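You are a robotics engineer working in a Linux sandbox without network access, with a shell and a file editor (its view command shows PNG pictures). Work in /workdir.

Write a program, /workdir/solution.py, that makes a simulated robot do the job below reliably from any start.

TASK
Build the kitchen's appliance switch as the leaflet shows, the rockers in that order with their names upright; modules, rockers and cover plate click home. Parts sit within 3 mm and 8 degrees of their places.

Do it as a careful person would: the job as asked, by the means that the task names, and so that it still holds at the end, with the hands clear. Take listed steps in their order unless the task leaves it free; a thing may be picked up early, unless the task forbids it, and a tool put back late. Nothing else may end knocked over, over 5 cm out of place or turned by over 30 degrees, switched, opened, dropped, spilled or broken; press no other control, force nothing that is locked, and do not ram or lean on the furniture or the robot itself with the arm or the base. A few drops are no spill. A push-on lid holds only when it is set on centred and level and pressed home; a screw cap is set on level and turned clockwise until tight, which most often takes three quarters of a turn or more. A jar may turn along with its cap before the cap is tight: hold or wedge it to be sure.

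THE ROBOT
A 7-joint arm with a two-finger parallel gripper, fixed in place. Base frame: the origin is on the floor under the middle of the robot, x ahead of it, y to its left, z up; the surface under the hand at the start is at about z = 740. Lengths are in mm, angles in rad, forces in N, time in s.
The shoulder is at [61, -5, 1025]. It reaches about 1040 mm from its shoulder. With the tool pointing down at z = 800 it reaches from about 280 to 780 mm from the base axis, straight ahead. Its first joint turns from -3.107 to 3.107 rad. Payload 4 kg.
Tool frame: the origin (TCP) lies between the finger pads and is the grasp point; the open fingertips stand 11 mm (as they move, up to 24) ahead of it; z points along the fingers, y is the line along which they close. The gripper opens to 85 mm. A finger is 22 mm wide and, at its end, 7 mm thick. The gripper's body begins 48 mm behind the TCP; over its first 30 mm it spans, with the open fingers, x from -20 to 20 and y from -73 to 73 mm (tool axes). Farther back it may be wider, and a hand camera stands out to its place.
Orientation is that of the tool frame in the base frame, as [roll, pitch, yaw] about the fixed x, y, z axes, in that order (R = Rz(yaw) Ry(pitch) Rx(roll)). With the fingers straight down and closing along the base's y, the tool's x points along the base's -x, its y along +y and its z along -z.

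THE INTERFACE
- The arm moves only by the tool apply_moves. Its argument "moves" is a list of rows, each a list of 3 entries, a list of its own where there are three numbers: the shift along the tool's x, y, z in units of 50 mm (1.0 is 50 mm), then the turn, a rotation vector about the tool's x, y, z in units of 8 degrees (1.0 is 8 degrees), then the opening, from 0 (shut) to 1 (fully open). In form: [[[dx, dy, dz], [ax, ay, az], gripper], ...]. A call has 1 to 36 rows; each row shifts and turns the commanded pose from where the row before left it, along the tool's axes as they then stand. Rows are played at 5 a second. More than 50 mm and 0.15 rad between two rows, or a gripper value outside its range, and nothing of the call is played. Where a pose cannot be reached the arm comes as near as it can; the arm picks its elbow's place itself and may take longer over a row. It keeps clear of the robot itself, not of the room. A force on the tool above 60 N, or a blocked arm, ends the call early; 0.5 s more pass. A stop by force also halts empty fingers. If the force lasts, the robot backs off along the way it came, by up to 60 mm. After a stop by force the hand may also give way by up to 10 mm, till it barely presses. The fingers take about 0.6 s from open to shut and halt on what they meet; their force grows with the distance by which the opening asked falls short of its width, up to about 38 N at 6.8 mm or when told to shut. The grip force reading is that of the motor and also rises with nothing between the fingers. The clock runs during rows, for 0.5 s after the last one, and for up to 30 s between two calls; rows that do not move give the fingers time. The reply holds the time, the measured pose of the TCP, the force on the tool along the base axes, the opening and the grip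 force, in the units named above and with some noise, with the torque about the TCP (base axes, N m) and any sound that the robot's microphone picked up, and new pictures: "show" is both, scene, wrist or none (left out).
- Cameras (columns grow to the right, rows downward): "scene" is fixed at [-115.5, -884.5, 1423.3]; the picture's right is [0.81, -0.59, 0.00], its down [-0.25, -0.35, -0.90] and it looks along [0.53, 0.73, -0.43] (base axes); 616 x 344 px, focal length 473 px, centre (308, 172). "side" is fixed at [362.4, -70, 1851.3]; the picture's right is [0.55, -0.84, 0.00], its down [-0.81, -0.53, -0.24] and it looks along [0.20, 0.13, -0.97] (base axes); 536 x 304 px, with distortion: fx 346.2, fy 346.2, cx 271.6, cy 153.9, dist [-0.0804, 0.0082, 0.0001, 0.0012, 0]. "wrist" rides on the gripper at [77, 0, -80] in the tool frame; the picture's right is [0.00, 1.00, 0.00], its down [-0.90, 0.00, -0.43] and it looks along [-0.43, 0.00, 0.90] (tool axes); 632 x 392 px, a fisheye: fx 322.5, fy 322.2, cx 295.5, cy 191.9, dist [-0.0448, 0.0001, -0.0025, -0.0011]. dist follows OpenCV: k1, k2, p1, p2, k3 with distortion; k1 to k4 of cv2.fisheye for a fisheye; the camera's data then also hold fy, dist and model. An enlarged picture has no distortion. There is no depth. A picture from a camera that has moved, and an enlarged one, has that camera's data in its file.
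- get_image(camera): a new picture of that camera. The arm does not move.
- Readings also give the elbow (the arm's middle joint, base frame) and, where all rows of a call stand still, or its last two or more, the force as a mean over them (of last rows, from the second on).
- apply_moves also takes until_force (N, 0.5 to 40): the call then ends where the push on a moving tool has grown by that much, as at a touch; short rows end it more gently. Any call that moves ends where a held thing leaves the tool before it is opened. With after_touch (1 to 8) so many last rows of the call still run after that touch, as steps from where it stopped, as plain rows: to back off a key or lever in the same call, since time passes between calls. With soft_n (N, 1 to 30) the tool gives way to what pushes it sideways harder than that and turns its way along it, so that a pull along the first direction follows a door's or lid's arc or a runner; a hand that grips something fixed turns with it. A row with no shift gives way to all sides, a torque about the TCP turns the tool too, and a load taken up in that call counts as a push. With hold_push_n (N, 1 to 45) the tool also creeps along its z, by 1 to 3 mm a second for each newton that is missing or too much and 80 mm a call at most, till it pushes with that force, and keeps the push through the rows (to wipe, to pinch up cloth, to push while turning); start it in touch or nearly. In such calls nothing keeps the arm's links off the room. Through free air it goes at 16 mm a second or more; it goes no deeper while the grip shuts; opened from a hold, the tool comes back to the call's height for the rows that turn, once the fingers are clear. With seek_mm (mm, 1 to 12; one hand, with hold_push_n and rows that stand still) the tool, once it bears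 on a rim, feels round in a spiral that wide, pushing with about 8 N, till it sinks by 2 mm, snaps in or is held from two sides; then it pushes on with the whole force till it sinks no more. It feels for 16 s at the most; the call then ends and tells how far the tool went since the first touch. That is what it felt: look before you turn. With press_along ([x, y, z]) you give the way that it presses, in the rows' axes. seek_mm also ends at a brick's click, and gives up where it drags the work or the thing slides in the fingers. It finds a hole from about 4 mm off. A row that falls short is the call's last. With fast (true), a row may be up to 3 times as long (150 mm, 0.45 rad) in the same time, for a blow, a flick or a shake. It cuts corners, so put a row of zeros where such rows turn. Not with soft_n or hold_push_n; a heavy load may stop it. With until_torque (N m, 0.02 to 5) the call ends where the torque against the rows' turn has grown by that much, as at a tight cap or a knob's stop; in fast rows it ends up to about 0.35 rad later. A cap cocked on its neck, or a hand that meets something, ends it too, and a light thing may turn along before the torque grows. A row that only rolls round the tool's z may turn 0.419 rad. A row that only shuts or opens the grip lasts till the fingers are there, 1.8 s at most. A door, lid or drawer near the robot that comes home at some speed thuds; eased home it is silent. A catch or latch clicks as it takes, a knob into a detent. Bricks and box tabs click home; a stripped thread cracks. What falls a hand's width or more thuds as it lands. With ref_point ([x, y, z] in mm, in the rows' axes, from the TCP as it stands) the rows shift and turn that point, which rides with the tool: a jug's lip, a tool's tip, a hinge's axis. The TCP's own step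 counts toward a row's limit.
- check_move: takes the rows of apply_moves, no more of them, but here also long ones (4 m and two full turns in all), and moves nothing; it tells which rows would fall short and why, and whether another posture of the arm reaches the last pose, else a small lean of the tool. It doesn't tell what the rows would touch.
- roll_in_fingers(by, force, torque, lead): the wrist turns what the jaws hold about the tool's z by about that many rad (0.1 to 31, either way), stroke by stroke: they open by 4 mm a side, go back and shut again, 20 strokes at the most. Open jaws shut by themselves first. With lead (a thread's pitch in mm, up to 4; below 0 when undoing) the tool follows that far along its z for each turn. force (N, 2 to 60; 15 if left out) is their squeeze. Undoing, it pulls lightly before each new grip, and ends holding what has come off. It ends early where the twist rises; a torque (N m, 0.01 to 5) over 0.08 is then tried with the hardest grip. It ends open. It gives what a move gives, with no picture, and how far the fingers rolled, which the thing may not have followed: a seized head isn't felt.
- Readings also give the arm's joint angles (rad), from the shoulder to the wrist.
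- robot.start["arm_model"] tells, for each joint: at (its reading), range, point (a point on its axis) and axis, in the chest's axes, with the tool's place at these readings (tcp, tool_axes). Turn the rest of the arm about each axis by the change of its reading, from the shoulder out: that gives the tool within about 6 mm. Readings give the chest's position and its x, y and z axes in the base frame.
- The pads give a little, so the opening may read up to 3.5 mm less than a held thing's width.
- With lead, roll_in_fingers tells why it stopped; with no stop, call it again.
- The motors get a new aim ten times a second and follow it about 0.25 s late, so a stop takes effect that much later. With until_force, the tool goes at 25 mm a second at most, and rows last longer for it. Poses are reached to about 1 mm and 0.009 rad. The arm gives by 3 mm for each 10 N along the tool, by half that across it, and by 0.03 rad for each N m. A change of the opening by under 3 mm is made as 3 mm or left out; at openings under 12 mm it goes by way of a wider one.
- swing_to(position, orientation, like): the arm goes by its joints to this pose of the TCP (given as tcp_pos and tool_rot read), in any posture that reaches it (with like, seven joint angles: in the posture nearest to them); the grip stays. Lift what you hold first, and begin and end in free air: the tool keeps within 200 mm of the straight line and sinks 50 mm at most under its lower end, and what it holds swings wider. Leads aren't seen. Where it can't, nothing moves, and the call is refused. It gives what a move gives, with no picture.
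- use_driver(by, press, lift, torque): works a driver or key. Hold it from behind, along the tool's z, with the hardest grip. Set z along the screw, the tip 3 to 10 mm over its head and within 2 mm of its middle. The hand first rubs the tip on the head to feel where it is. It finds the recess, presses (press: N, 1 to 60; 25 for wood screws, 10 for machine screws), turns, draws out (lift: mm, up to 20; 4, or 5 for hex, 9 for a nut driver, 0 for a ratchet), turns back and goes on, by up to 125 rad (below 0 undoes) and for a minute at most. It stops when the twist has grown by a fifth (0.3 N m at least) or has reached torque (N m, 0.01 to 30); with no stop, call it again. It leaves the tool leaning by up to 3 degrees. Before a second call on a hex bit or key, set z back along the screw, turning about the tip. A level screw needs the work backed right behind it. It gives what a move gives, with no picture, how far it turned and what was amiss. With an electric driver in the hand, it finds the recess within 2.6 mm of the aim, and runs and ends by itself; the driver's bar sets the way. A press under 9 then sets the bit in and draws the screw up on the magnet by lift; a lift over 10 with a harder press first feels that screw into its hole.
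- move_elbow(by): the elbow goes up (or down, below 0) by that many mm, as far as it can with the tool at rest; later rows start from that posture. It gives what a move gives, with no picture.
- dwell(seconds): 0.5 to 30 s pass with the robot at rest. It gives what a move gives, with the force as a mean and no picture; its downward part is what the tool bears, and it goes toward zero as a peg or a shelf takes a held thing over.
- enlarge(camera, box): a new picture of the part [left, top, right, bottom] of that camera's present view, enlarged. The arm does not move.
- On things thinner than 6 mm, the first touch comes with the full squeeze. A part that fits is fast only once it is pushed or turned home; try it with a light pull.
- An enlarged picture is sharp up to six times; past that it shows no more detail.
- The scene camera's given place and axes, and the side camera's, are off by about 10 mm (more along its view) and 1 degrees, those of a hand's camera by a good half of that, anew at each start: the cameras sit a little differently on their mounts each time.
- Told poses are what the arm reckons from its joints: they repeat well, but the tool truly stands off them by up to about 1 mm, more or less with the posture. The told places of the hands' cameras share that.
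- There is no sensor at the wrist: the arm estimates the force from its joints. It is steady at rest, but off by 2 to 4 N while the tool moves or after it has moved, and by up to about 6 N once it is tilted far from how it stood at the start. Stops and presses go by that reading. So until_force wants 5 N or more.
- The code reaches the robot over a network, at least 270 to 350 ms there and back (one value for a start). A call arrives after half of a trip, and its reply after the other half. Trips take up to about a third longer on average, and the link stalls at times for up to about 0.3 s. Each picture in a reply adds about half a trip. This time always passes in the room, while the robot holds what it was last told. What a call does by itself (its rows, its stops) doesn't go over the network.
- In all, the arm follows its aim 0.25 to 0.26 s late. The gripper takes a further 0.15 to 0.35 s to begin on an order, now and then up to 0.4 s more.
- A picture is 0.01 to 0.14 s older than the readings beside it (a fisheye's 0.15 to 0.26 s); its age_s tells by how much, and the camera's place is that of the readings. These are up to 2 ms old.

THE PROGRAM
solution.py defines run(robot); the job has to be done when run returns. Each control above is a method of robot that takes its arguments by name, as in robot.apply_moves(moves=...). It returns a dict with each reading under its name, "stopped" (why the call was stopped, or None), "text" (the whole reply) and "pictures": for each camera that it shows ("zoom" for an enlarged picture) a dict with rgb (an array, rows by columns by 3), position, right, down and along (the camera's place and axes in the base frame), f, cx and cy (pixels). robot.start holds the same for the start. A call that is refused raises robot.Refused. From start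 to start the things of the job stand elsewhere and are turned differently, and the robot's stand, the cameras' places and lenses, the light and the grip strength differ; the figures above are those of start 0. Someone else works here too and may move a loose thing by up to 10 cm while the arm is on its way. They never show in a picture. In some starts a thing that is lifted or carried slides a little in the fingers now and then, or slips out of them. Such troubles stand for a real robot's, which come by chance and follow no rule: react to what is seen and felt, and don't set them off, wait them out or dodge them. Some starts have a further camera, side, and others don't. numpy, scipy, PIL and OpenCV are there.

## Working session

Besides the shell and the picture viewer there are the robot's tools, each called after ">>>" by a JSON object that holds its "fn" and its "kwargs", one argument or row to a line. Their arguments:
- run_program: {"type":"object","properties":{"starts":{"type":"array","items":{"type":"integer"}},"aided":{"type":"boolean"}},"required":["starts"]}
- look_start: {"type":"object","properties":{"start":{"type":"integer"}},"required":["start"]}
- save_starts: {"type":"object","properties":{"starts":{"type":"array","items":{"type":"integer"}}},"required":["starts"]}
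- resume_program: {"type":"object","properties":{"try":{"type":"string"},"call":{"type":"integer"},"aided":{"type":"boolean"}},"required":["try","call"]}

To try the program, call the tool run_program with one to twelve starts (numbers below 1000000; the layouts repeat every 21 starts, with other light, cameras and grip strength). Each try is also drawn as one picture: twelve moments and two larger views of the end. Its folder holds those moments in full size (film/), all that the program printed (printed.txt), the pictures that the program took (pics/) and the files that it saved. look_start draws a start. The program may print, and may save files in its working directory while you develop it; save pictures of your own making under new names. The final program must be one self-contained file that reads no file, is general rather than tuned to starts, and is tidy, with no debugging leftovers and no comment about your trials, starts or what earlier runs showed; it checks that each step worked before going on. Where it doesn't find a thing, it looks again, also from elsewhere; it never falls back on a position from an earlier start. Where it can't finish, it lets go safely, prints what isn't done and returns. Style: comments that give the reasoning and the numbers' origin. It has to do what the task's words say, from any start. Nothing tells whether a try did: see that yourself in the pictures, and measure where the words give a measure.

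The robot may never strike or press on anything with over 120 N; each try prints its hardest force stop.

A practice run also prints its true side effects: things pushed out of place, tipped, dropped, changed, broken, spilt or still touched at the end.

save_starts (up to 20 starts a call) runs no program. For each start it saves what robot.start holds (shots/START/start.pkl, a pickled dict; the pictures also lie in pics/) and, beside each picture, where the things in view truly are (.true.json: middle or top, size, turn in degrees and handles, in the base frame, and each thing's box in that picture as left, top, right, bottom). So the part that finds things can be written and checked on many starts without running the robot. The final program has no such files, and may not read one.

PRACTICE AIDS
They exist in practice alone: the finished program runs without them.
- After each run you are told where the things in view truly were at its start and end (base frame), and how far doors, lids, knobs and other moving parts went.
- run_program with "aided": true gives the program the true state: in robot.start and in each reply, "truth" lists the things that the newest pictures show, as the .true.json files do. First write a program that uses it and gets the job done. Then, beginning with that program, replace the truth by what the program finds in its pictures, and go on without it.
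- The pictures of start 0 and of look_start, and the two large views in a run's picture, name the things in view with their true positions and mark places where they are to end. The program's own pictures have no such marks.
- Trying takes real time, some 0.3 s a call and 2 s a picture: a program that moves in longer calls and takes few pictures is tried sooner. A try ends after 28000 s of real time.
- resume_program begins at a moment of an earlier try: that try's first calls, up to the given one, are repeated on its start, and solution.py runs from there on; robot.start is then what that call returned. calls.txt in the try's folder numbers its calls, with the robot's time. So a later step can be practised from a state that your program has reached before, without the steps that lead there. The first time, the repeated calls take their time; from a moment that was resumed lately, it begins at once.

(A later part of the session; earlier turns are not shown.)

```bash
cd /workdir && cat dev/src/30_view.py dev/src/40_arm.py
```

```text
# ---------------------------------------------------------------- pictures

def sample(image, pixels):
    """The image's values at these places, blended between pixels; zero outside."""
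    flat = pixels.reshape(-1, pixels.shape[-2], 2).astype(np.float32)
    values = cv2.remap(image, flat, None, cv2.INTER_LINEAR)
    return values.reshape(pixels.shape[:-1] + image.shape[2:])


def blur(image, sigma):
    return cv2.GaussianBlur(image, (0, 0), sigma)


class View:
    """A picture from the hand camera, plain (fisheye) or enlarged, and what blocks its sight."""

    def __init__(self, picture, mount, tool, gap):
        axes = Rotation.from_matrix(np.array([picture[key] for key in ("right", "down", "along")]).T)
        self.told = pose(axes.as_matrix(), picture["position"])
        self.camera = self.told @ mount
        self.eye = self.camera[:3, 3]
        self.focal = np.array([picture["f"], picture.get("fy", picture["f"])])
        self.centre = np.array([picture["cx"], picture["cy"]]) - 0.5
        self.bend = np.r_[1, picture["dist"]] if picture.get("model") == "fisheye" else None
        self.rgb = np.asarray(picture["rgb"], np.float32)
        self.size = np.array(self.rgb.shape[1::-1])
        # A camera's grain grows with the root of the brightness, so in the root it is even.
        self.root = blur(np.sqrt(self.rgb + 4), 1.0)
        self.slopes = [cv2.Sobel(self.root, cv2.CV_32F, i, 1 - i, scale=1 / 8) for i in (1, 0)]
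        self.grain = float(np.median(length(np.dstack(self.slopes))))
        self.fingers = [carry(tool, corners) for corners in finger_solids(gap)]
        self.screens = list(self.fingers)

    def project(self, points):
        local = carry(inverse(self.camera), points)
        if self.bend is None:
            return local[..., :2] / np.maximum(local[..., 2:], 1) * self.focal + self.centre
        angle = np.minimum(np.arctan2(length(local[..., :2]), local[..., 2]), 1.4)
        radius = angle * np.polyval(self.bend[::-1], angle ** 2)
        return unit(local[..., :2]) * radius[..., None] * self.focal + self.centre

    def ground(self, pixels, z):
        """Where the rays of these pixels meet the level z."""
        flat = (np.asarray(pixels, float) - self.centre) / self.focal
        if self.bend is not None:
            angles = np.linspace(0, 1.4, 200)
            angle = np.interp(length(flat), angles * np.polyval(self.bend[::-1], angles ** 2), angles)
            flat = unit(flat) * np.tan(angle)[..., None]
        rays = np.insert(flat, 2, 1, -1) @ self.camera[:3, :3].T
        return self.eye + rays * ((z - self.eye[2]) / np.minimum(rays[..., 2], -1e-3))[..., None]

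    def scale(self, point):
        """Pixels for each mm, at this point."""
        return self.focal[0] / length(point - self.eye)

    def holds(self, points, margin=4):
        """Whether these points are inside the picture; a fisheye's ends 58 degrees off its axis."""
        pixels = self.project(points)
        return (((pixels > margin) & (pixels < self.size - 1 - margin)).all(-1)
                & (unit(points - self.eye) @ self.camera[:3, 2] > np.cos(58 * DEG)))

    def shows(self, points):
        return self.holds(points) & ~hidden(points, self.eye, [faces(corners) for corners in self.screens])

    def paint(self, solids):
        """The mask of the pixels that these solids cover."""
        mask = np.zeros(self.rgb.shape[:2], np.uint8)
        for corners in solids:
            # A fisheye bends straight edges, so points along them are projected too.
            points = np.linspace(corners[:, None], corners[None], 7).reshape(-1, 3)
            points = points[unit(points - self.eye) @ self.camera[:3, 2] > 0.2]
            if len(points) > 2:
                cv2.fillConvexPoly(mask, cv2.convexHull(self.project(points).round().astype(np.int32)), 1)
        return mask > 0

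    @cached_property
    def foreign(self):
        """For each pixel, from -1 where it shows the bench's green top to 1 where it does not.

        Hue tells more than brightness, which shadows change. Sunlight tints the
        top in patches, so each pixel is compared with the green ones round it.
        """
        logs = np.log(blur(self.rgb, 0.8 if self.bend is not None else 2.5) + 3)
        look = np.dstack([logs[..., 1] - logs[..., 0], logs[..., 1] - logs[..., 2], logs[..., 1] / 7])
        green = (look[..., 0] > 0) & (look[..., 1] > 0.1) & (look[..., 0] + look[..., 1] > 0.25)
        if green.mean() < 0.02:
            return np.ones(green.shape, np.float32)
        usual = np.median(look[green], 0)
        odd = length(look - usual) / 2
        for _ in range(3):
            weight = (green & (odd < 0.1)).astype(np.float32)[..., None]
            wide = blur(cv2.resize(np.dstack([(look - usual) * weight, weight]), None, fx=1 / 8, fy=1 / 8,
                                   interpolation=cv2.INTER_AREA), 3 if self.bend is not None else 10)
            odd = length(look - usual - cv2.resize(wide[..., :3] / (wide[..., 3:] + 0.02), tuple(self.size)))
        return np.clip((odd - 0.14) / 0.05, -1, 1).astype(np.float32)

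    def outline(self, shape, place, others=True):
        """The shape's edge points that are in sight, their pixels, and the edges' normals there."""
        points = carry(place, shape.points)
        seen = ~hidden(shape.points, carry(inverse(place), self.eye), shape.planes)
        if others:
            seen &= self.shows(points)
        pixels = self.project(points[seen])
        along = unit(self.project(carry(place, shape.points + 0.1 * shape.directions)[seen]) - pixels)
        return points[seen], pixels, along[:, ::-1] * [1, -1]

    def ridges(self, pixels, normals, reach):
        """Where picture edges cross each normal, in pixels from its point, and how clearly (0 to 1)."""
        steps = np.arange(-reach - 2, reach + 3.0)
        spots = pixels[:, None] + steps[:, None] * normals[:, None]
        along = normals[:, None, ::-1] * [1, -1]
        profile = sum(sample(self.root, spots + aside * along) for aside in (-3, -1.5, 0, 1.5, 3)) / 5
        slope = length(profile[:, 2:] - profile[:, :-2]) / 2
        before, here, after = slope[:, :-2], slope[:, 1:-1], slope[:, 2:]
        peak = (here > before) & (here >= after)
        offsets = steps[2:-2] + 0.5 * peak * (before - after) / np.minimum(before - 2 * here + after, -1e-6)
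        return offsets, peak * here ** 3 / (here ** 3 + (2 * self.grain) ** 3)

    def contrast(self, shape, place, offsets=np.zeros((1, 3))):
        """How well the shape parts 'not table' from 'table' (1 at best), for each shift of it."""
        inside = hidden(shape.cloud, carry(inverse(place), self.eye), shape.planes, 9.0)
        values = sample(self.clear_foreign, self.project(carry(place, shape.cloud) + offsets[:, None]))
        return (values[:, inside].mean(1) - values[:, ~inside].mean(1)) / 2

    def marked(self, shape, place):
        """From 0.3 if the shape's mark stands out where it should, to -0.3 if it does so at the other end."""
        if shape.mark is None:
            return 0.0
        evidence = []
        for points in (shape.mark, shape.mark * [-1, -1, 1]):
            mark, left, right = sample(self.root, self.project(carry(place, points)))
            seen = self.shows(carry(place, points)) & ~hidden(points, carry(inverse(place), self.eye), shape.planes)
            evidence.append(np.clip(min(length(mark - left), length(mark - right)) / 2, 0, 1) - 0.5 if seen.all() else 0)
        return 0.4 * evidence[0] - 0.2 * evidence[1]

    @cached_property
    def clear_foreign(self):
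        return self.foreign * ~self.paint(self.screens)

    def search(self, shape, places, offsets, step, on_table):
        """Score each place at each offset (a grid `step` mm wide); the best score and pose for each place."""
        sx, sy = self.slopes
        sigma = max(1.0, 0.4 * step * self.scale(carry(places[0], shape.middle)))
        # The doubled angle of the picture's slope tells an edge's direction, whichever side is brighter.
        tensor = blur(np.dstack([(sx * sx - sy * sy).sum(2), 2 * (sx * sy).sum(2), (sx * sx + sy * sy).sum(2)]), sigma)
        field = tensor[..., :2] / (tensor[..., 2:] + (2 * self.grain) ** 2) * ~self.paint(self.screens)[..., None]
        results = []
        for place in places:
            points, _, normals = self.outline(shape, place, others=False)
            doubled = np.c_[normals[:, 0] ** 2 - normals[:, 1] ** 2, 2 * normals[:, 0] * normals[:, 1]]
            scores = (sample(field, self.project(points[::2] + offsets[:, None])) * doubled[::2]).sum(2).mean(1)
            if on_table:
                scores += self.contrast(shape, place, offsets)
            results.append((scores.max(), shift(offsets[scores.argmax()]) @ place))
        return sorted(results, key=lambda result: -result[0])

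    def fit(self, shape, guess, spread, axes=np.eye(3), reach=4.0):
        """Draw the shape's edges onto the picture's, from up to `reach` mm off.

        `spread` is how far the guess may be off (three shifts, three turns, along `axes`).
        Gives the pose, the share of the edge points in sight that lie on an edge, and their number.
        """
        anchor = pose(axes, carry(guess, shape.middle))
        local, step, place = inverse(anchor) @ guess, np.zeros(6), guess
        probes = np.array([0.01] * 3 + [1e-4] * 3)
        # Edges are found to a pixel or so, and the parts' own are rounded by a few tenths of a mm.
        widest, finest = np.maximum([2, 1.2], np.array([reach / 2, 0.25]) * self.scale(anchor[:3, 3]))
        for width in np.r_[np.geomspace(max(widest, finest), finest, 8), finest, finest]:
            points, pixels, normals = self.outline(shape, place)
            if len(points) < 20:
                return guess, 0.0, 0
            offsets, clearness = self.ridges(pixels, normals, int(2.5 * width) + 1)
            pull = clearness * np.exp(-0.5 * (offsets / width) ** 2)
            aim = (pull * offsets).sum(1) / (pull.sum(1) + 1e-9)
            # In a wide search whole edges err alike, so the guess must count for more there.
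            weight = np.minimum(pull.sum(1), 1) * finest / width ** 3
            own = carry(inverse(place), points)
            rates = np.array([((self.project(carry(anchor @ nudge(step + change) @ local, own)) - pixels)
                               * normals).sum(1) for change in np.diag(probes)]) / probes[:, None]
            step = step + np.linalg.solve((rates * weight) @ rates.T + np.diag(np.power(spread, -2.0)),
                                          (rates * weight) @ aim - step / np.square(spread))
            place = anchor @ nudge(step) @ local
        return place, float(pull.max(1).mean()), len(points)


# ---------------------------------------------------------------- the arm

DOWN = turn(np.pi * X)      # fingers straight down, the camera toward +x
HAND_LENGTH = 310           # from the wrist's centre to the TCP, by the arm's model
# The arm swings its elbow aside when a wrist joint comes within about 0.3 rad
# of its end or the upper arm stands upright, it is slow and soft when stretched,
# and a wrist that straightens may flip over; so plans keep inside this.
JOINT_LOW = np.array([-2.7, 0.12, -2.7, 0.22, -1.9, 0.2, -2.7])
JOINT_HIGH = np.array([2.7, 1.9, 2.7, 2.35, 1.9, 1.85, 2.7])
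ROW_MM, ROW_RAD = 45.0, 0.14    # a little under the limits of one row


def hand_spheres(gap):
    """Spheres (x, y, z, radius in tool axes) that cover fingers, links, body and camera."""
    tip, face = fingertip(gap), gap / 2
    half = [(x, face + 3.75, tip - back, 4.0) for x in (-7, 0, 7) for back in (4, 13, 23, 33)]
    half += [(0, face + 8, tip - 13, 7.5), (0, face + 9, tip - 27, 8.5), (0, face + 14, tip - 41, 12)]
    # The outer link runs from the finger's heel to a knuckle that swings forward as the fingers shut.
    heel, knuckle = np.array([face + 25.7, tip - 51]), np.array([57.5 + gap / 16, -63.5 - gap / 3.6])
    half += [(x, *spot, 10.5) for x in (-6, 6) for spot in np.linspace(heel, knuckle, 4)]
    half += [(x, *spot, 11) for x in (-12, 12) for spot in np.linspace([face + 8, tip - 45], [13, -77], 4)]
    half += [(0, 42, -82, 20), (0, 12, -92, 38), (55, 22, -140, 29)]
    middle = [(0, 0, -125, 47), (0, 0, -165, 51), (84, 0, -96, 26), (-42, 0, -100, 33)]
    half = np.array(half, float)
    return np.vstack([half, half * [1, -1, 1, 1], middle])


class Chain:
    """The arm's kinematics, for many postures at once."""

    def __init__(self, start):
        model = start["arm_model"]
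        chest = pose(np.array(start["chest axes"]).T, start["chest position"])
        self.zero = np.array(model["at"])
        self.points = carry(chest, model["point"])
        self.axes = unit(np.array(model["axis"]) @ chest[:3, :3].T)
        self.cross = np.array([np.cross(np.eye(3), axis) for axis in self.axes])
        axes = Rotation.from_matrix(np.array(model["tool_axes"]).T).as_matrix()
        self.tool = chest @ pose(axes, model["tcp"])
        self.hub = self.points[0] * [1, 1, 0]       # on the floor, under the first joint

    def forward(self, joints):
        """The tool's poses, and each joint's point and axis."""
        moved = np.tile(np.eye(4), (len(joints), 1, 1))
        link = moved.copy()
        points, axes = np.empty((2, len(joints), 7, 3))
        for i, (point, cross) in enumerate(zip(self.points, self.cross)):
            points[:, i] = moved[:, :3, :3] @ point + moved[:, :3, 3]
            axes[:, i] = moved[:, :3, :3] @ self.axes[i]
            angle = (joints[:, i] - self.zero[i])[:, None, None]
            link[:, :3, :3] = np.eye(3) + np.sin(angle) * cross + (1 - np.cos(angle)) * (cross @ cross)
            link[:, :3, 3] = point - link[:, :3, :3] @ point
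            moved = moved @ link
        return moved @ self.tool, points, axes

    def approach(self, joints, goals, rounds, free=np.ones(7)):
        """Move toward the goals by least joint motion, as the arm itself does.

        Gives the joints, their points, and whether each goal was met inside the limits.
        """
        for i in range(rounds + 1):
            tools, points, axes = self.forward(joints)
            twist = Rotation.from_matrix(goals[:, :3, :3] @ tools[:, :3, :3].transpose(0, 2, 1))
            error = np.hstack([(goals[:, :3, 3] - tools[:, :3, 3]) / 1000, twist.as_rotvec()])
            if i == rounds:
                break
            lever = np.cross(axes, tools[:, None, :3, 3] - points) / 1000
            columns = np.concatenate([lever, axes], 2) * free[:, None]
            square = columns.transpose(0, 2, 1) @ columns + 2e-5 * np.eye(6)
            step = (columns @ np.linalg.solve(square, error[..., None]))[..., 0]
            joints = joints + step / np.maximum(1, np.abs(step).max(1, keepdims=True) / 0.35)
        return joints, points, (length(error[:, :3]) < 0.002) & (length(error[:, 3:]) < 0.01)

    def solve(self, goals):
        """Postures with the elbow on top for these tool poses, their points, and which exist."""
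        wrist = goals[:, :3, 3] - HAND_LENGTH * goals[:, :3, 2] - self.hub
        bearing = np.arctan2(wrist[:, 1], wrist[:, 0])
        joints = np.tile([0, 0.8, 0, 1.2, 0, 1.0, 0], (len(goals), 1))
        joints[:, 0] = bearing
        joints[:, 6] = wrap(self.twists(goals) + heading((goals[:, :3, 3] - self.hub).T) - bearing)
        joints, points, met = self.approach(joints, goals, 16, np.array([1, 1, 0.3, 1, 1, 1, 1]))
        return joints, points, met & self.allows(joints)

    @staticmethod
    def allows(joints, now=None):
        """Inside the planning limits, or at least no further out than now."""
        low = JOINT_LOW if now is None else np.minimum(JOINT_LOW, now - 0.06)
        high = JOINT_HIGH if now is None else np.maximum(JOINT_HIGH, now + 0.06)
        return ((joints > low) & (joints < high)).all(-1)

    def twists(self, tools):
        return self.to_polar(tools)[:, 5]

    def to_polar(self, tools):
        """Radius, bearing, height, the tool's lean (a level rotation vector) and its twist.

        Lean and twist count from 'straight down, camera outward', where the last
        joint is at zero; a path that is straight in these numbers suits the arm.
        """
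        offset = tools[:, :3, 3] - self.hub
        bearing = heading(offset.T)
        local = Rotation.from_rotvec(np.outer(-bearing, Z)).as_matrix() @ tools[:, :3, :3]
        axis = np.cross(-Z, local[:, :, 2])
        lean = unit(axis) * np.arctan2(length(axis), -local[:, 2, 2])[:, None]
        upright = Rotation.from_rotvec(-lean).as_matrix() @ local
        return np.c_[length(offset[:, :2]), bearing, offset[:, 2], lean[:, :2], heading(upright[:, :, 0].T)]

    def from_polar(self, polar):
        radius, bearing, height, lean_x, lean_y, twist = np.atleast_2d(polar).T
        rotation = (Rotation.from_rotvec(np.outer(bearing, Z))
                    * Rotation.from_rotvec(np.c_[lean_x, lean_y, 0 * twist])
                    * Rotation.from_rotvec(np.outer(twist, Z)))
        tools = np.tile(np.eye(4), (len(radius), 1, 1))
        tools[:, :3, :3] = rotation.as_matrix() @ DOWN[:3, :3]
        tools[:, :3, 3] = self.hub + np.c_[radius * np.cos(bearing), radius * np.sin(bearing), height]
        return tools

    @staticmethod
    def spheres(points):
        """Centres of spheres along upper arm, forearm and wrist."""
        spans = [(1, 3, np.linspace(0.3, 1, 8)), (3, 5, np.linspace(0.15, 1, 7)), (5, 6, np.array([0.3, 0.6]))]
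        return np.concatenate([points[:, None, a] + (points[:, b] - points[:, a])[:, None] * share[:, None]
                               for a, b, share in spans], 1)


def line(a, b, step_mm=ROW_MM):
    """Poses on the straight way from a to b, one for each row."""
    step = difference(a, b)
    count = int(np.ceil(max(length(step[:3]) / step_mm, length(step[3:]) / ROW_RAD, 1e-6)))
    return [a @ nudge(step * (i + 1) / count) for i in range(count)]


class Arm:
    """Plays paths on the robot and keeps its latest readings."""

    def __init__(self, robot):
        self.robot, self.chain = robot, Chain(robot.start)
        self.snapped = False
        self.note(robot.start)
        # Rows count from the commanded pose, which differs from the measured one under load.
        self.aim, self.opening = self.tool, 85.0

    def note(self, reply):
        self.tool = pose(Rotation.from_euler("xyz", reply["tool_rot"]).as_matrix(), reply["tcp_pos"])
        self.joints, self.gap = np.array(reply["joint angles"]), reply["finger_gap"]
        self.push = reply["ft_force"][2]
        self.snapped |= "snap" in str(reply.get("heard"))

    def order(self, control, **arguments):
        try:
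            reply = control(**arguments)
        except self.robot.Refused as refusal:
            raise Trouble(f"the robot refused a move ({refusal})") from None
        self.note(reply)
        return reply["stopped"]

    def play(self, path, opening=None, **options):
        """Follow the poses, one a row; gives the reason if the robot stopped early."""
        if opening is not None:
            self.opening = float(np.clip(opening, 0, 85))
        steps = [difference(a, b) for a, b in zip([self.aim] + path, path)]
        rows = [[(step[:3] / 50).tolist(), (step[3:] / (8 * DEG)).tolist(), self.opening / 85] for step in steps]
        for first in range(0, len(rows), 36):
            stopped = self.order(self.robot.apply_moves, moves=rows[first:first + 36], **options)
            if stopped:
                self.aim = self.tool
                return stopped
        self.aim = path[-1]
        return None

    def follow(self, path, opening=None):
        """A move through free air."""
        stopped = self.play(path, opening)
        if stopped or length(self.tool[:3, 3] - path[-1][:3, 3]) > 8:
            self.aim = self.tool
            raise Trouble(f"the arm did not get there ({stopped or 'out of reach'})")

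    def go(self, goal):
        self.follow(line(self.aim, goal))

    def grip(self, opening):
        self.play([self.aim], opening)

    def rise(self, height):
        """Go straight up from the commanded pose; once free, the tool is where it is told to be."""
        stopped = self.play(line(self.aim, shift(0, 0, height) @ self.aim, 25))
        if length(self.tool[:3, 3] - self.aim[:3, 3]) > 2 and abs(self.push) < 8:
            self.aim = self.tool
        return stopped

    def feel(self, goal, force=8, speed=25):
        """Go toward the goal until something resists; whether it did. The force reading wanders by 4 N."""
        return bool(self.play(line(self.aim, goal, speed / 5), until_force=force))

    def lift_elbow(self):
        """Plans count on an elbow on top of the arm, but it drifts aside over many moves."""
        points = self.chain.forward(self.joints[None])[1][0]
        aside = unit(np.cross(Z, points[5] - points[1])) @ (points[3] - points[1])
        if abs(aside) > 70:
            self.order(self.robot.move_elbow, by=200)

    def unwind(self, height):
        """From a posture that no path leads out of: go up to this height, and by the joints to a plain one."""
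        self.rise(max(0, height - self.aim[2, 3]))
        plain = self.chain.from_polar([520, heading(self.tool[:3, 3] - self.chain.hub), height, 0, 0, 0])
        self.order(self.robot.swing_to, position=plain[0, :3, 3].tolist(), like=self.chain.solve(plain)[0][0].tolist(),
                   orientation=Rotation.from_matrix(plain[0, :3, :3]).as_euler("xyz").tolist())
        self.aim = self.tool

    def route(self, joints, start, goal, room):
        """A path from start to goal that the arm can follow with room to spare, or None.

        `room` tells for tool poses and arm points how far they stay from everything.
        Low paths come first, so that a part which slips has not far to fall.
        """
        a, b = self.chain.to_polar(np.array([start, goal]))
        a[5] = joints[6] + wrap(a[5] - joints[6])
        for lift, radius in itertools.product((None, 0, 40, 90, 160, 250, 340), (None, 600, 480)):
            corners = np.array([a, a, b, b])
            if lift is not None:
                corners[1:3, 2] = max(a[2], b[2]) + lift
            if radius is not None:
                corners[1:3, 0] = radius
            path = [start]
            for here, there in zip(corners, corners[1:]):
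                fine = self.chain.from_polar(np.linspace(here, there, 9))
                steps = np.array([difference(u, v) for u, v in zip(fine, fine[1:])])
                count = int(np.ceil(8 * max(length(steps[:, :3]).max() / ROW_MM, length(steps[:, 3:]).max() / ROW_RAD)
                                    - 1e-3))
                # Each leg begins with a row at rest, or the lagging arm would cut the corner.
                if count:
                    path += list(self.chain.from_polar(np.linspace(here, there, count + 1)))[len(path) == 1:]
            path.append(goal)
            if self.rehearse(joints, path, room):
                return path[1:]
        return None

    def rehearse(self, joints, path, room):
        """Whether all of this path is in reach and as free as its ends, up to 20 mm."""
        tools = np.array([a @ nudge(difference(a, b) * share) for a, b in zip(path, path[1:]) for share in (0, 0.5)]
                         + path[-1:])
        free = room(tools, None)
        if free.min() < min(20, free[0] - 2, free[-1] - 2):
            return False
        postures, skeletons = joints[None], []
        for tool in tools:
            postures, points, met = self.chain.approach(postures, tool[None], 3)
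            if not (met & self.chain.allows(postures, joints))[0]:
                return False
            skeletons.append(points[0])
        free = room(None, np.array(skeletons))
        return free.min() >= min(0, free[0] - 2)
```

```bash
cd /workdir && cat dev/src/50_bench.py dev/src/60_grasp.py
```

```text
# ---------------------------------------------------------------- the bench

PARTS = (FRAME, MODULE, ROCKER, COVER)
HUES = {"red": 0, "orange": 26, "yellow": 50, "green": 130, "blue": 218}    # in degrees
CELL = 10
CELLS = np.stack(np.meshgrid(*2 * [np.arange(-1200, 1201, CELL)]), -1)      # a map of all within reach


def colour_gaps(rgb):
    """How far the hue of these colours is from each of the rockers' hues, in degrees."""
    hues = cv2.cvtColor(np.float32(rgb).reshape(1, -1, 3), cv2.COLOR_RGB2HSV)[0, :, :1]
    return np.abs(wrap((hues - list(HUES.values())) * DEG)) / DEG


def label(view, shape, place):
    """The name of a part that this view shows: rockers are told apart by their colour."""
    if shape is not ROCKER:
        return shape.name
    colours = sample(view.rgb, view.project(carry(place, shape.middle + square(4, 1))))
    return list(HUES)[colour_gaps(np.median(colours, 0)).argmin()] + " rocker"


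def apart(shape, a, b):
    """How far the shape's corners are from each other in two poses, on average."""
    return length(carry(a, shape.corners) - carry(b, shape.corners)).mean()


def square(reach, step, across=X, along=Y):
    """A grid of offsets in a plane."""
    marks = np.arange(-round(reach / step), round(reach / step) + 1) * step
    return np.array([i * across + j * along for i in marks for j in marks])


def flat_spread(height, tilt=None):
    """How far a thing that lies on a plane may be from a guess: anywhere along it, hardly off it."""
    tilt = tilt or 0.003 + 0.002 * height
    return [10, 10, height, tilt, tilt, 0.2]


def grow(mask, pixels):
    return cv2.dilate(mask.astype(np.uint8), np.ones((2 * pixels + 1,) * 2, np.uint8)) > 0


class Bench:
    """What the hand camera has found out about the bench and the things on it."""

    def __init__(self, robot, arm):
        self.robot, self.arm = robot, arm
        self.things = []
        self.held = self.hold = None    # the thing in the fingers, and its pose on the tool
        self.level = 740.0          # the bench's top, roughly; a touch measures it later
        self.doubt = 8.0            # how far a height may be off, the camera's mount included
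        self.mount = np.eye(4)      # the camera's true pose, from its told one
        self.bare = np.zeros(CELLS.shape[:2], bool)
        self.lens = View(robot.start["pictures"]["wrist"], self.mount, arm.tool, arm.gap)
        self.seat = inverse(arm.tool) @ self.lens.told      # the camera's told pose on the tool

    def named(self, name):
        return [thing for thing in self.things if thing.name == name]

    def forget(self, thing):
        self.things = [other for other in self.things if other is not thing]

    def resting(self, rest, point, yaw):
        return shift(point[0], point[1], self.level) @ turn(yaw * Z) @ rest

    # ---- room to move

    def room(self, gap, part=None, hold=None):
        """A function that tells how far the hand, or else the arm's links, stay from everything.

        The part is no obstacle; with a hold, it rides on the tool.
        """
        spheres = hand_spheres(gap)
        if hold is not None:
            spheres = np.vstack([spheres, np.insert(carry(hold, part.shape.points[::5]), 3, 0, 1)])

        def measure(tools, skeletons):
            if tools is None:
                centres, radii = Chain.spheres(skeletons), 60     # links of 46 mm radius, and a margin
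            else:
                centres = spheres[:, :3] @ tools[:, :3, :3].transpose(0, 2, 1) + tools[:, None, :3, 3]
                radii = spheres[:, 3]
            # A hand that nears the top does so on purpose, so the top needs no margin for the fingers.
            gaps = [centres[..., 2] - self.level + 2]
            if tools is not None and not self.named("leaflet"):
                gaps[0] = gaps[0] - 300         # until it is found, the leaflet may stand anywhere
            gaps += [thing.distance(centres) - (4 if thing.shape is LEAFLET else 0)
                     for thing in self.things if thing is not part]
            return (np.min(gaps, 0) - radii).min(1)
        return measure

    def possible(self, tools, room, margin=1.5):
        """For each of these tool poses: whether the arm reaches it and nothing is in the way."""
        good = room(tools, None) > margin
        if good.any():
            _, skeletons, met = self.arm.chain.solve(tools[good])
            good[good] = met & (room(None, skeletons) > 0)
        return good

    def free_map(self, part):
        """For each cell: how far it is from the bench's edge and from all but this part."""
        free = self.bare.copy()
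        points = np.insert(CELLS[free], 2, self.level + 5, 1)
        free[free] = np.min([thing.distance(points) for thing in self.things if thing is not part], 0) > 0
        return np.float32(CELL * ndimage.distance_transform_edt(free))

    # ---- looking

    def view(self, picture):
        view = View(picture, self.mount, self.arm.tool, self.arm.gap)
        # A picture's pose is a newer reading of the tool's than the last move's.
        self.arm.tool = view.told @ inverse(self.seat)
        if self.held:
            self.held.place = self.arm.tool @ self.hold
        return view

    def zoom(self, points, subject=None):
        """An enlarged picture round these points, with the other things as screens."""
        self.lens.camera = self.arm.tool @ self.seat @ self.mount
        pixels = self.lens.project(points)
        # Enlarging sharpens up to six times.
        half = np.clip(0.5 * np.ptp(pixels, axis=0).max() + 10, self.lens.size[0] / 12, self.lens.size[1] / 2 - 1)
        centre = np.clip((pixels.min(0) + pixels.max(0)) / 2, half, self.lens.size - half - 1)
        reply = self.robot.enlarge(camera="wrist", box=np.r_[centre - half, centre + half].astype(int).tolist())
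        view = self.view(reply["pictures"]["zoom"])
        view.screens += [corners for thing in self.things if thing is not subject for corners in thing.solids
                         if length(thing.middle - view.eye) < length(points.mean(0) - view.eye) + 250]
        return view

    def scan(self, shapes=PARTS):
        """Take a picture, forget the parts that are gone, and take a close look at what is new."""
        view = self.view(self.robot.get_image(camera="wrist")["pictures"]["wrist"])
        ground = np.insert(CELLS, 2, self.level, -1).astype(float)
        green = view.holds(ground) & (sample(view.foreign, view.project(ground)) < -0.5)
        labels, count = ndimage.label(green)
        if count:
            self.bare |= labels == np.bincount(labels[green]).argmax()
        for thing in [thing for thing in self.things if thing.loose]:
            view.screens = view.fingers + [c for other in self.things if other is not thing for c in other.solids]
            points = carry(thing.place, thing.shape.points)
            if view.shows(points).mean() > 0.8 and np.mean(sample(view.foreign, view.project(points)) > 0) < 0.1:
                self.forget(thing)
        if self.bare.sum() > 100:
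            self.examine(view, shapes)
        return view

    def examine(self, view, shapes):
        """Find the blots on the bench's top that no known thing explains, and recognise them."""
        top = np.zeros(self.bare.shape, np.uint8)
        cv2.fillConvexPoly(top, cv2.convexHull(np.argwhere(self.bare.T).astype(np.int32)), 1)
        pixels = np.stack(np.meshgrid(*map(np.arange, view.size)), -1)
        # Parts are 8 to 40 mm high, so their outlines lie about 10 mm over the top.
        ground = view.ground(pixels, self.level + 10)
        on_top = sample(cv2.erode(top, None), (ground[..., :2] - CELLS[0, 0]) / CELL) > 0
        unseen = ~(on_top & view.holds(ground)) | grow(view.paint(view.fingers), 2 + int(self.doubt))
        new = ndimage.binary_closing(view.foreign > 0, iterations=2) & ~unseen
        for _ in range(20):
            known = grow(view.paint([corners for thing in self.things for corners in thing.solids]), 4)
            blots = ndimage.binary_opening(new & ~known)
            labels, _ = ndimage.label(blots)
            # What is cut off by the fingers or the bench's edge is left for another view.
            blots &= ~np.isin(labels, labels[grow(unseen, 1)])
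            if not blots.any():
                return
            blot = labels == np.bincount(labels[blots]).argmax()
            centre, sides, _ = cv2.minAreaRect(np.float32(ground[blot][:, :2]))
            fitting = [shape for shape in shapes if 0.55 < max(sides) / (2 * shape.radius) < 1.5 and min(sides) > 12]
            thing = self.recognise(fitting, centre) if fitting else None
            if thing is None and MODULE in shapes and 45 < max(sides) < 260 and min(sides) > 20:
                # Small parts that lie close together make one blot; begin with its thickest spot.
                thickest = ground.reshape(-1, 3)[ndimage.distance_transform_edt(blot).argmax()]
                thing = self.recognise((MODULE, ROCKER), thickest)
            if thing is None:
                new &= ~blot
            else:
                new &= ~grow(view.paint(thing.solids), 4)
                self.things = [other for other in self.things if other.name != thing.name
                               or (thing.shape is MODULE and length(other.middle - thing.middle) > 15)]
                self.things.append(thing)

    def recognise(self, shapes, point):
        """The thing of one of these shapes that lies near this point, in whatever way, or None."""
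        radius = max(shape.radius for shape in shapes)
        view = self.zoom(np.r_[point[:2], self.level + 10] + ring(radius, radius, 0) * 1.1)
        found = []
        for shape in shapes:
            step = shape.step
            yaws = np.arange(0, 2 * np.pi, 1.5 * step / shape.radius)
            places = [self.resting(rest, point, yaw) for rest in shape.rests for yaw in yaws]
            chosen = []
            for _, place in view.search(shape, places, square(5 * step, step), step, True):
                if len(chosen) < 10 and all(length(difference(place, other)[3:]) > 0.3 for other in chosen):
                    chosen.append(place)
                    place, share, _ = view.fit(shape, place, flat_spread(self.doubt), reach=1.5 * step)
                    # A part is seldom on its back, and the frame looks much the same that way.
                    score = (share + view.contrast(shape, place)[0] + view.marked(shape, place)
                             - 0.2 * (place[2, 2] < -0.9))
                    found.append((score, share, shape, place))
        score, share, shape, place = max(found, key=lambda entry: entry[0])
        if score < 1.0 or share < 0.58 or view.shows(carry(place, shape.points)).mean() < 0.7:
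            return None
        return Thing(shape, place, label(view, shape, place))

    def close_view(self, thing, margin, instead=None):
        corners = carry(thing.place, thing.shape.corners)
        return self.zoom(corners + unit(corners - thing.middle) * margin, instead or thing)

    def track(self, thing, spread=None, axes=np.eye(3), reach=8.0, angle=0.2, instead=None):
        """Measure anew a thing that may have slid and turned in the plane of the first two axes.

        Gives the view that showed it, or None.
        """
        shape, middle = thing.shape, thing.middle
        view = self.close_view(thing, reach + 2, instead)
        step = min(shape.step, reach / 2)
        angles = np.linspace(-angle, angle, 2 * int(angle * shape.radius / step / 1.5) + 3)
        places = [shift(middle) @ turn(axes[:, 2] * a) @ shift(-middle) @ thing.place for a in angles]
        found = view.search(shape, places, square(reach, step, axes[:, 0], axes[:, 1]), step, False)
        fits = [view.fit(shape, guess, spread or flat_spread(self.doubt), axes, 1.5 * step)
                for guess in [thing.place] + [place for _, place in found[:4]]]
        # A point on an edge speaks for a pose and one off all edges against it; a far pose needs more proof.
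        merits = [(share - 0.4) * count - 0.7 * apart(shape, place, thing.place) for place, share, count in fits]
        place, share, _ = fits[np.argmax(merits)]
        if share < 0.55:        # a right fit has 0.7 or more of its points on edges, a wrong one about 0.35
            return None
        thing.place = place
        return view

    def calibrate(self, sightings, level=None):
        """Find the camera's true mount from (told camera pose, box in camera) pairs: the box stands still.

        The box's height and the camera's height on the tool trade against each other
        unless a touch has given the bench's level.
        """
        box = self.named("box")[0]

        def placed(x):
            return self.resting(BOX.rests[0] @ shift(0, 0, x[8]), x[6:8], x[9])

        def misfit(x):
            # The mount is off by about 6 mm and 0.6 degrees, a told pose by under 1 mm.
            terms = [x[:6] / np.repeat([6, 0.01], 3), [(self.level + x[8] - (level or self.level)) / (0.1 if level else 8)]]
            for told, seen in sightings:
                spread = np.repeat([0.3 + length(seen[:3, 3]) / 1000, 0.002], 3)
                terms.append(difference(placed(x), told @ nudge(x[:6]) @ seen) / spread)
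            return np.concatenate(terms)

        x = least_squares(misfit, np.r_[np.zeros(6), box.middle[:2], 0, heading(box.place[:, 0])],
                          loss="soft_l1", x_scale="jac").x
        box.place, self.mount = placed(x), nudge(x[:6])
        self.level += x[8]

    def find_leaflet(self, view):
        """Look for the sheet's lower edge: paper above it, bench before it and at its ends.

        It faces the reader, as the board's arrow does, and may stand anywhere round the box.
        """
        box = self.named("box")[0]
        view.screens = view.fingers + box.solids
        across = np.linspace(-195, 195, 14)
        paper = carry(SHEET, [[x, y, 0] for x in across for y in (20, 70)])
        front = np.array([[x, -14, 0] for x in across])
        ends = [np.array([[x * side, y, 0] for x in (226, 240) for y in (30, 60)]) for side in (-1, 1)]
        offsets, best, guess = square(480, 12), 0, None
        for yaw in heading(box.place[:, 0]) + np.arange(-24, 25, 3) * DEG:
            place = self.resting(np.eye(4), box.middle, yaw)

            def foreign(points):
                return sample(view.clear_foreign, view.project(carry(place, points) + offsets[:, None])).mean(1)

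            # From aside the sheet hides the bench at its far end; there, look past its edge.
            signs = [foreign(paper), -foreign(front)] + [-np.minimum(foreign(end), foreign(carry(SHEET, end)))
                                                         for end in ends]
            scores = np.min(signs, 0) + np.mean(signs, 0)
            if scores.max() > best:
                best, guess = scores.max(), shift(offsets[scores.argmax()]) @ place
        if best > 1.2:
            place, share, _ = view.fit(LEAFLET, guess, flat_spread(self.doubt, 0.003), reach=35)
            if share > 0.7:
                self.things = [thing for thing in self.things if thing.shape is not LEAFLET] + [Thing(LEAFLET, place)]

    def read_order(self):
        """The rockers' colours from left to right in the leaflet's view from above, or None."""
        page = self.named("leaflet")[0].place @ SHEET
        row = PANEL + np.outer(np.arange(-2, 3), [PANEL_PITCH, 0, 0])
        view = self.zoom(carry(page, PANEL + ring(90, 60, 0)), self.named("leaflet")[0])
        if not view.shows(carry(page, row)).all():
            return None
        patches = row[:, None] + square(0.25 * PANEL_PITCH, 0.25 * PANEL_PITCH)
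        best, order = 0, None
        for offset in square(14, 1):
            colours = sample(view.rgb, view.project(carry(page, patches + offset)))
            vivid = 1 - colours.min(-1) / (colours.max(-1) + 1)
            match = (vivid[..., None] * np.exp(-(colour_gaps(colours).reshape(5, -1, 5) / 20) ** 2)).mean(1)
            places, hues = linear_sum_assignment(-match)
            if match[places, hues].min() > best:
                best, order = match[places, hues].min(), [list(HUES)[hue] for hue in hues]
        return order if best > 0.15 else None


# ---------------------------------------------------------------- grasps

HOVER = 60.0        # over a grasp: clear of all parts, and the camera sees the part between the fingers
TIP_GAP = 1.5       # under the fingertips, for the arm's error of about 1 mm
# More than 62 degrees of lean would bring the gripper's body down on the bench.
LEANS = DEG * np.array([0, 20, -20, 35, -35, 45, -45, 55, -55, 62, -62])
SKEWS = DEG * np.array([side * angle for angle in (9, 18, 27, 36, 45) for side in (1, -1)])
PAD = np.array([[x, 0, -back] for x in range(-10, 11, 2) for back in range(1, 30, 2)], float)   # 4 mm2 each


class Grasp:
    """A way to take a part: the tool's pose in the part's axes, and the gaps shut and open.

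    A skewed grasp meets the part's corners. That is firm enough to carry it,
    but it may or may not turn straight as the fingers close.
    """

    def __init__(self, tool, width, opening, skew, cost):
        self.tool, self.width, self.opening, self.skew, self.cost = tool, width, opening, skew, cost


def tip_corners(tool, width):
    return carry(tool, ring(11, width / 2 + 7, fingertip(width)))


def grasps(shape, up, later_up, leans=LEANS, skews=(0,), floor=None):
    """The grasps that keep the fingers over the bench while `up`, and then `later_up`, points upward.

    With a floor, the fingertips keep over that height in the part instead.
    """
    found = []
    for rank, (middle, axis, width, half) in enumerate(shape.grips):
        if max(abs(axis @ up), abs(axis @ later_up)) > 0.15:
            continue
        level = unit(np.cross(up, axis))
        pad = PAD + fingertip(width) * Z
        for lean, side in itertools.product(leans, (1, -1)):
            along = np.cos(lean) * np.cross(level, axis) + np.sin(lean) * level
            if along @ later_up > -np.cos(64 * DEG):
                continue
            tool = pose(np.c_[np.cross(side * axis, along), side * axis, along],
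                        middle - (fingertip(width) - 7) * along)

            def lifted(tool, way):
                ground = (shape.corners @ way).min() if floor is None else floor
                return shift(way * max(0, ground + TIP_GAP - (tip_corners(tool, width) @ way).min())) @ tool

            # Of a leaning pad only a corner meets a flat part; bring that corner to the grip's middle.
            tool = lifted(tool, up)
            points = carry(tool, pad) - middle
            low = np.abs(points @ up) < np.abs(up) @ half
            if not low.any():
                continue
            tool = lifted(shift(-level * (points[low] @ level).mean()) @ tool, later_up)
            area = 4 * (np.abs(carry(tool, pad) - middle) <= np.add(half, axis)).all(1).sum()
            if area < 28:
                continue
            cost = np.arccos(min(-along @ up, -along @ later_up, 1)) + 0.4 * rank + 30 / area
            for skew in skews:
                skewed = shift(middle) @ turn(skew * up) @ shift(-np.array(middle)) @ tool
                span, across, points = width, skewed[:3, 1], shape.points - middle
                if skew:
                    between = points[np.abs(points @ np.cross(up, across)) < 14] @ across
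                    span, skewed = np.ptp(between), shift(across * (between.max() + between.min()) / 2) @ skewed
                # The narrower opening is for a part that lies close to another.
                found += [Grasp(skewed, width, round(span + play), skew, cost + abs(skew) + extra)
                          for play, extra in ((14, 0), (7, 0.3)) if span + play < 85]
    return found


def seating_grasps(shape):
    """From straight above and across the row, with the fingertips over the face that is seated."""
    return [grasp for grasp in grasps(shape, Z, Z, leans=(0,), floor=0) if abs(grasp.tool[1, 1]) > 0.9]


def column(tool):
    """Poses on the way down to this one."""
    return np.array([shift(0, 0, height) @ tool for height in (0, 10, 25, HOVER)])
```

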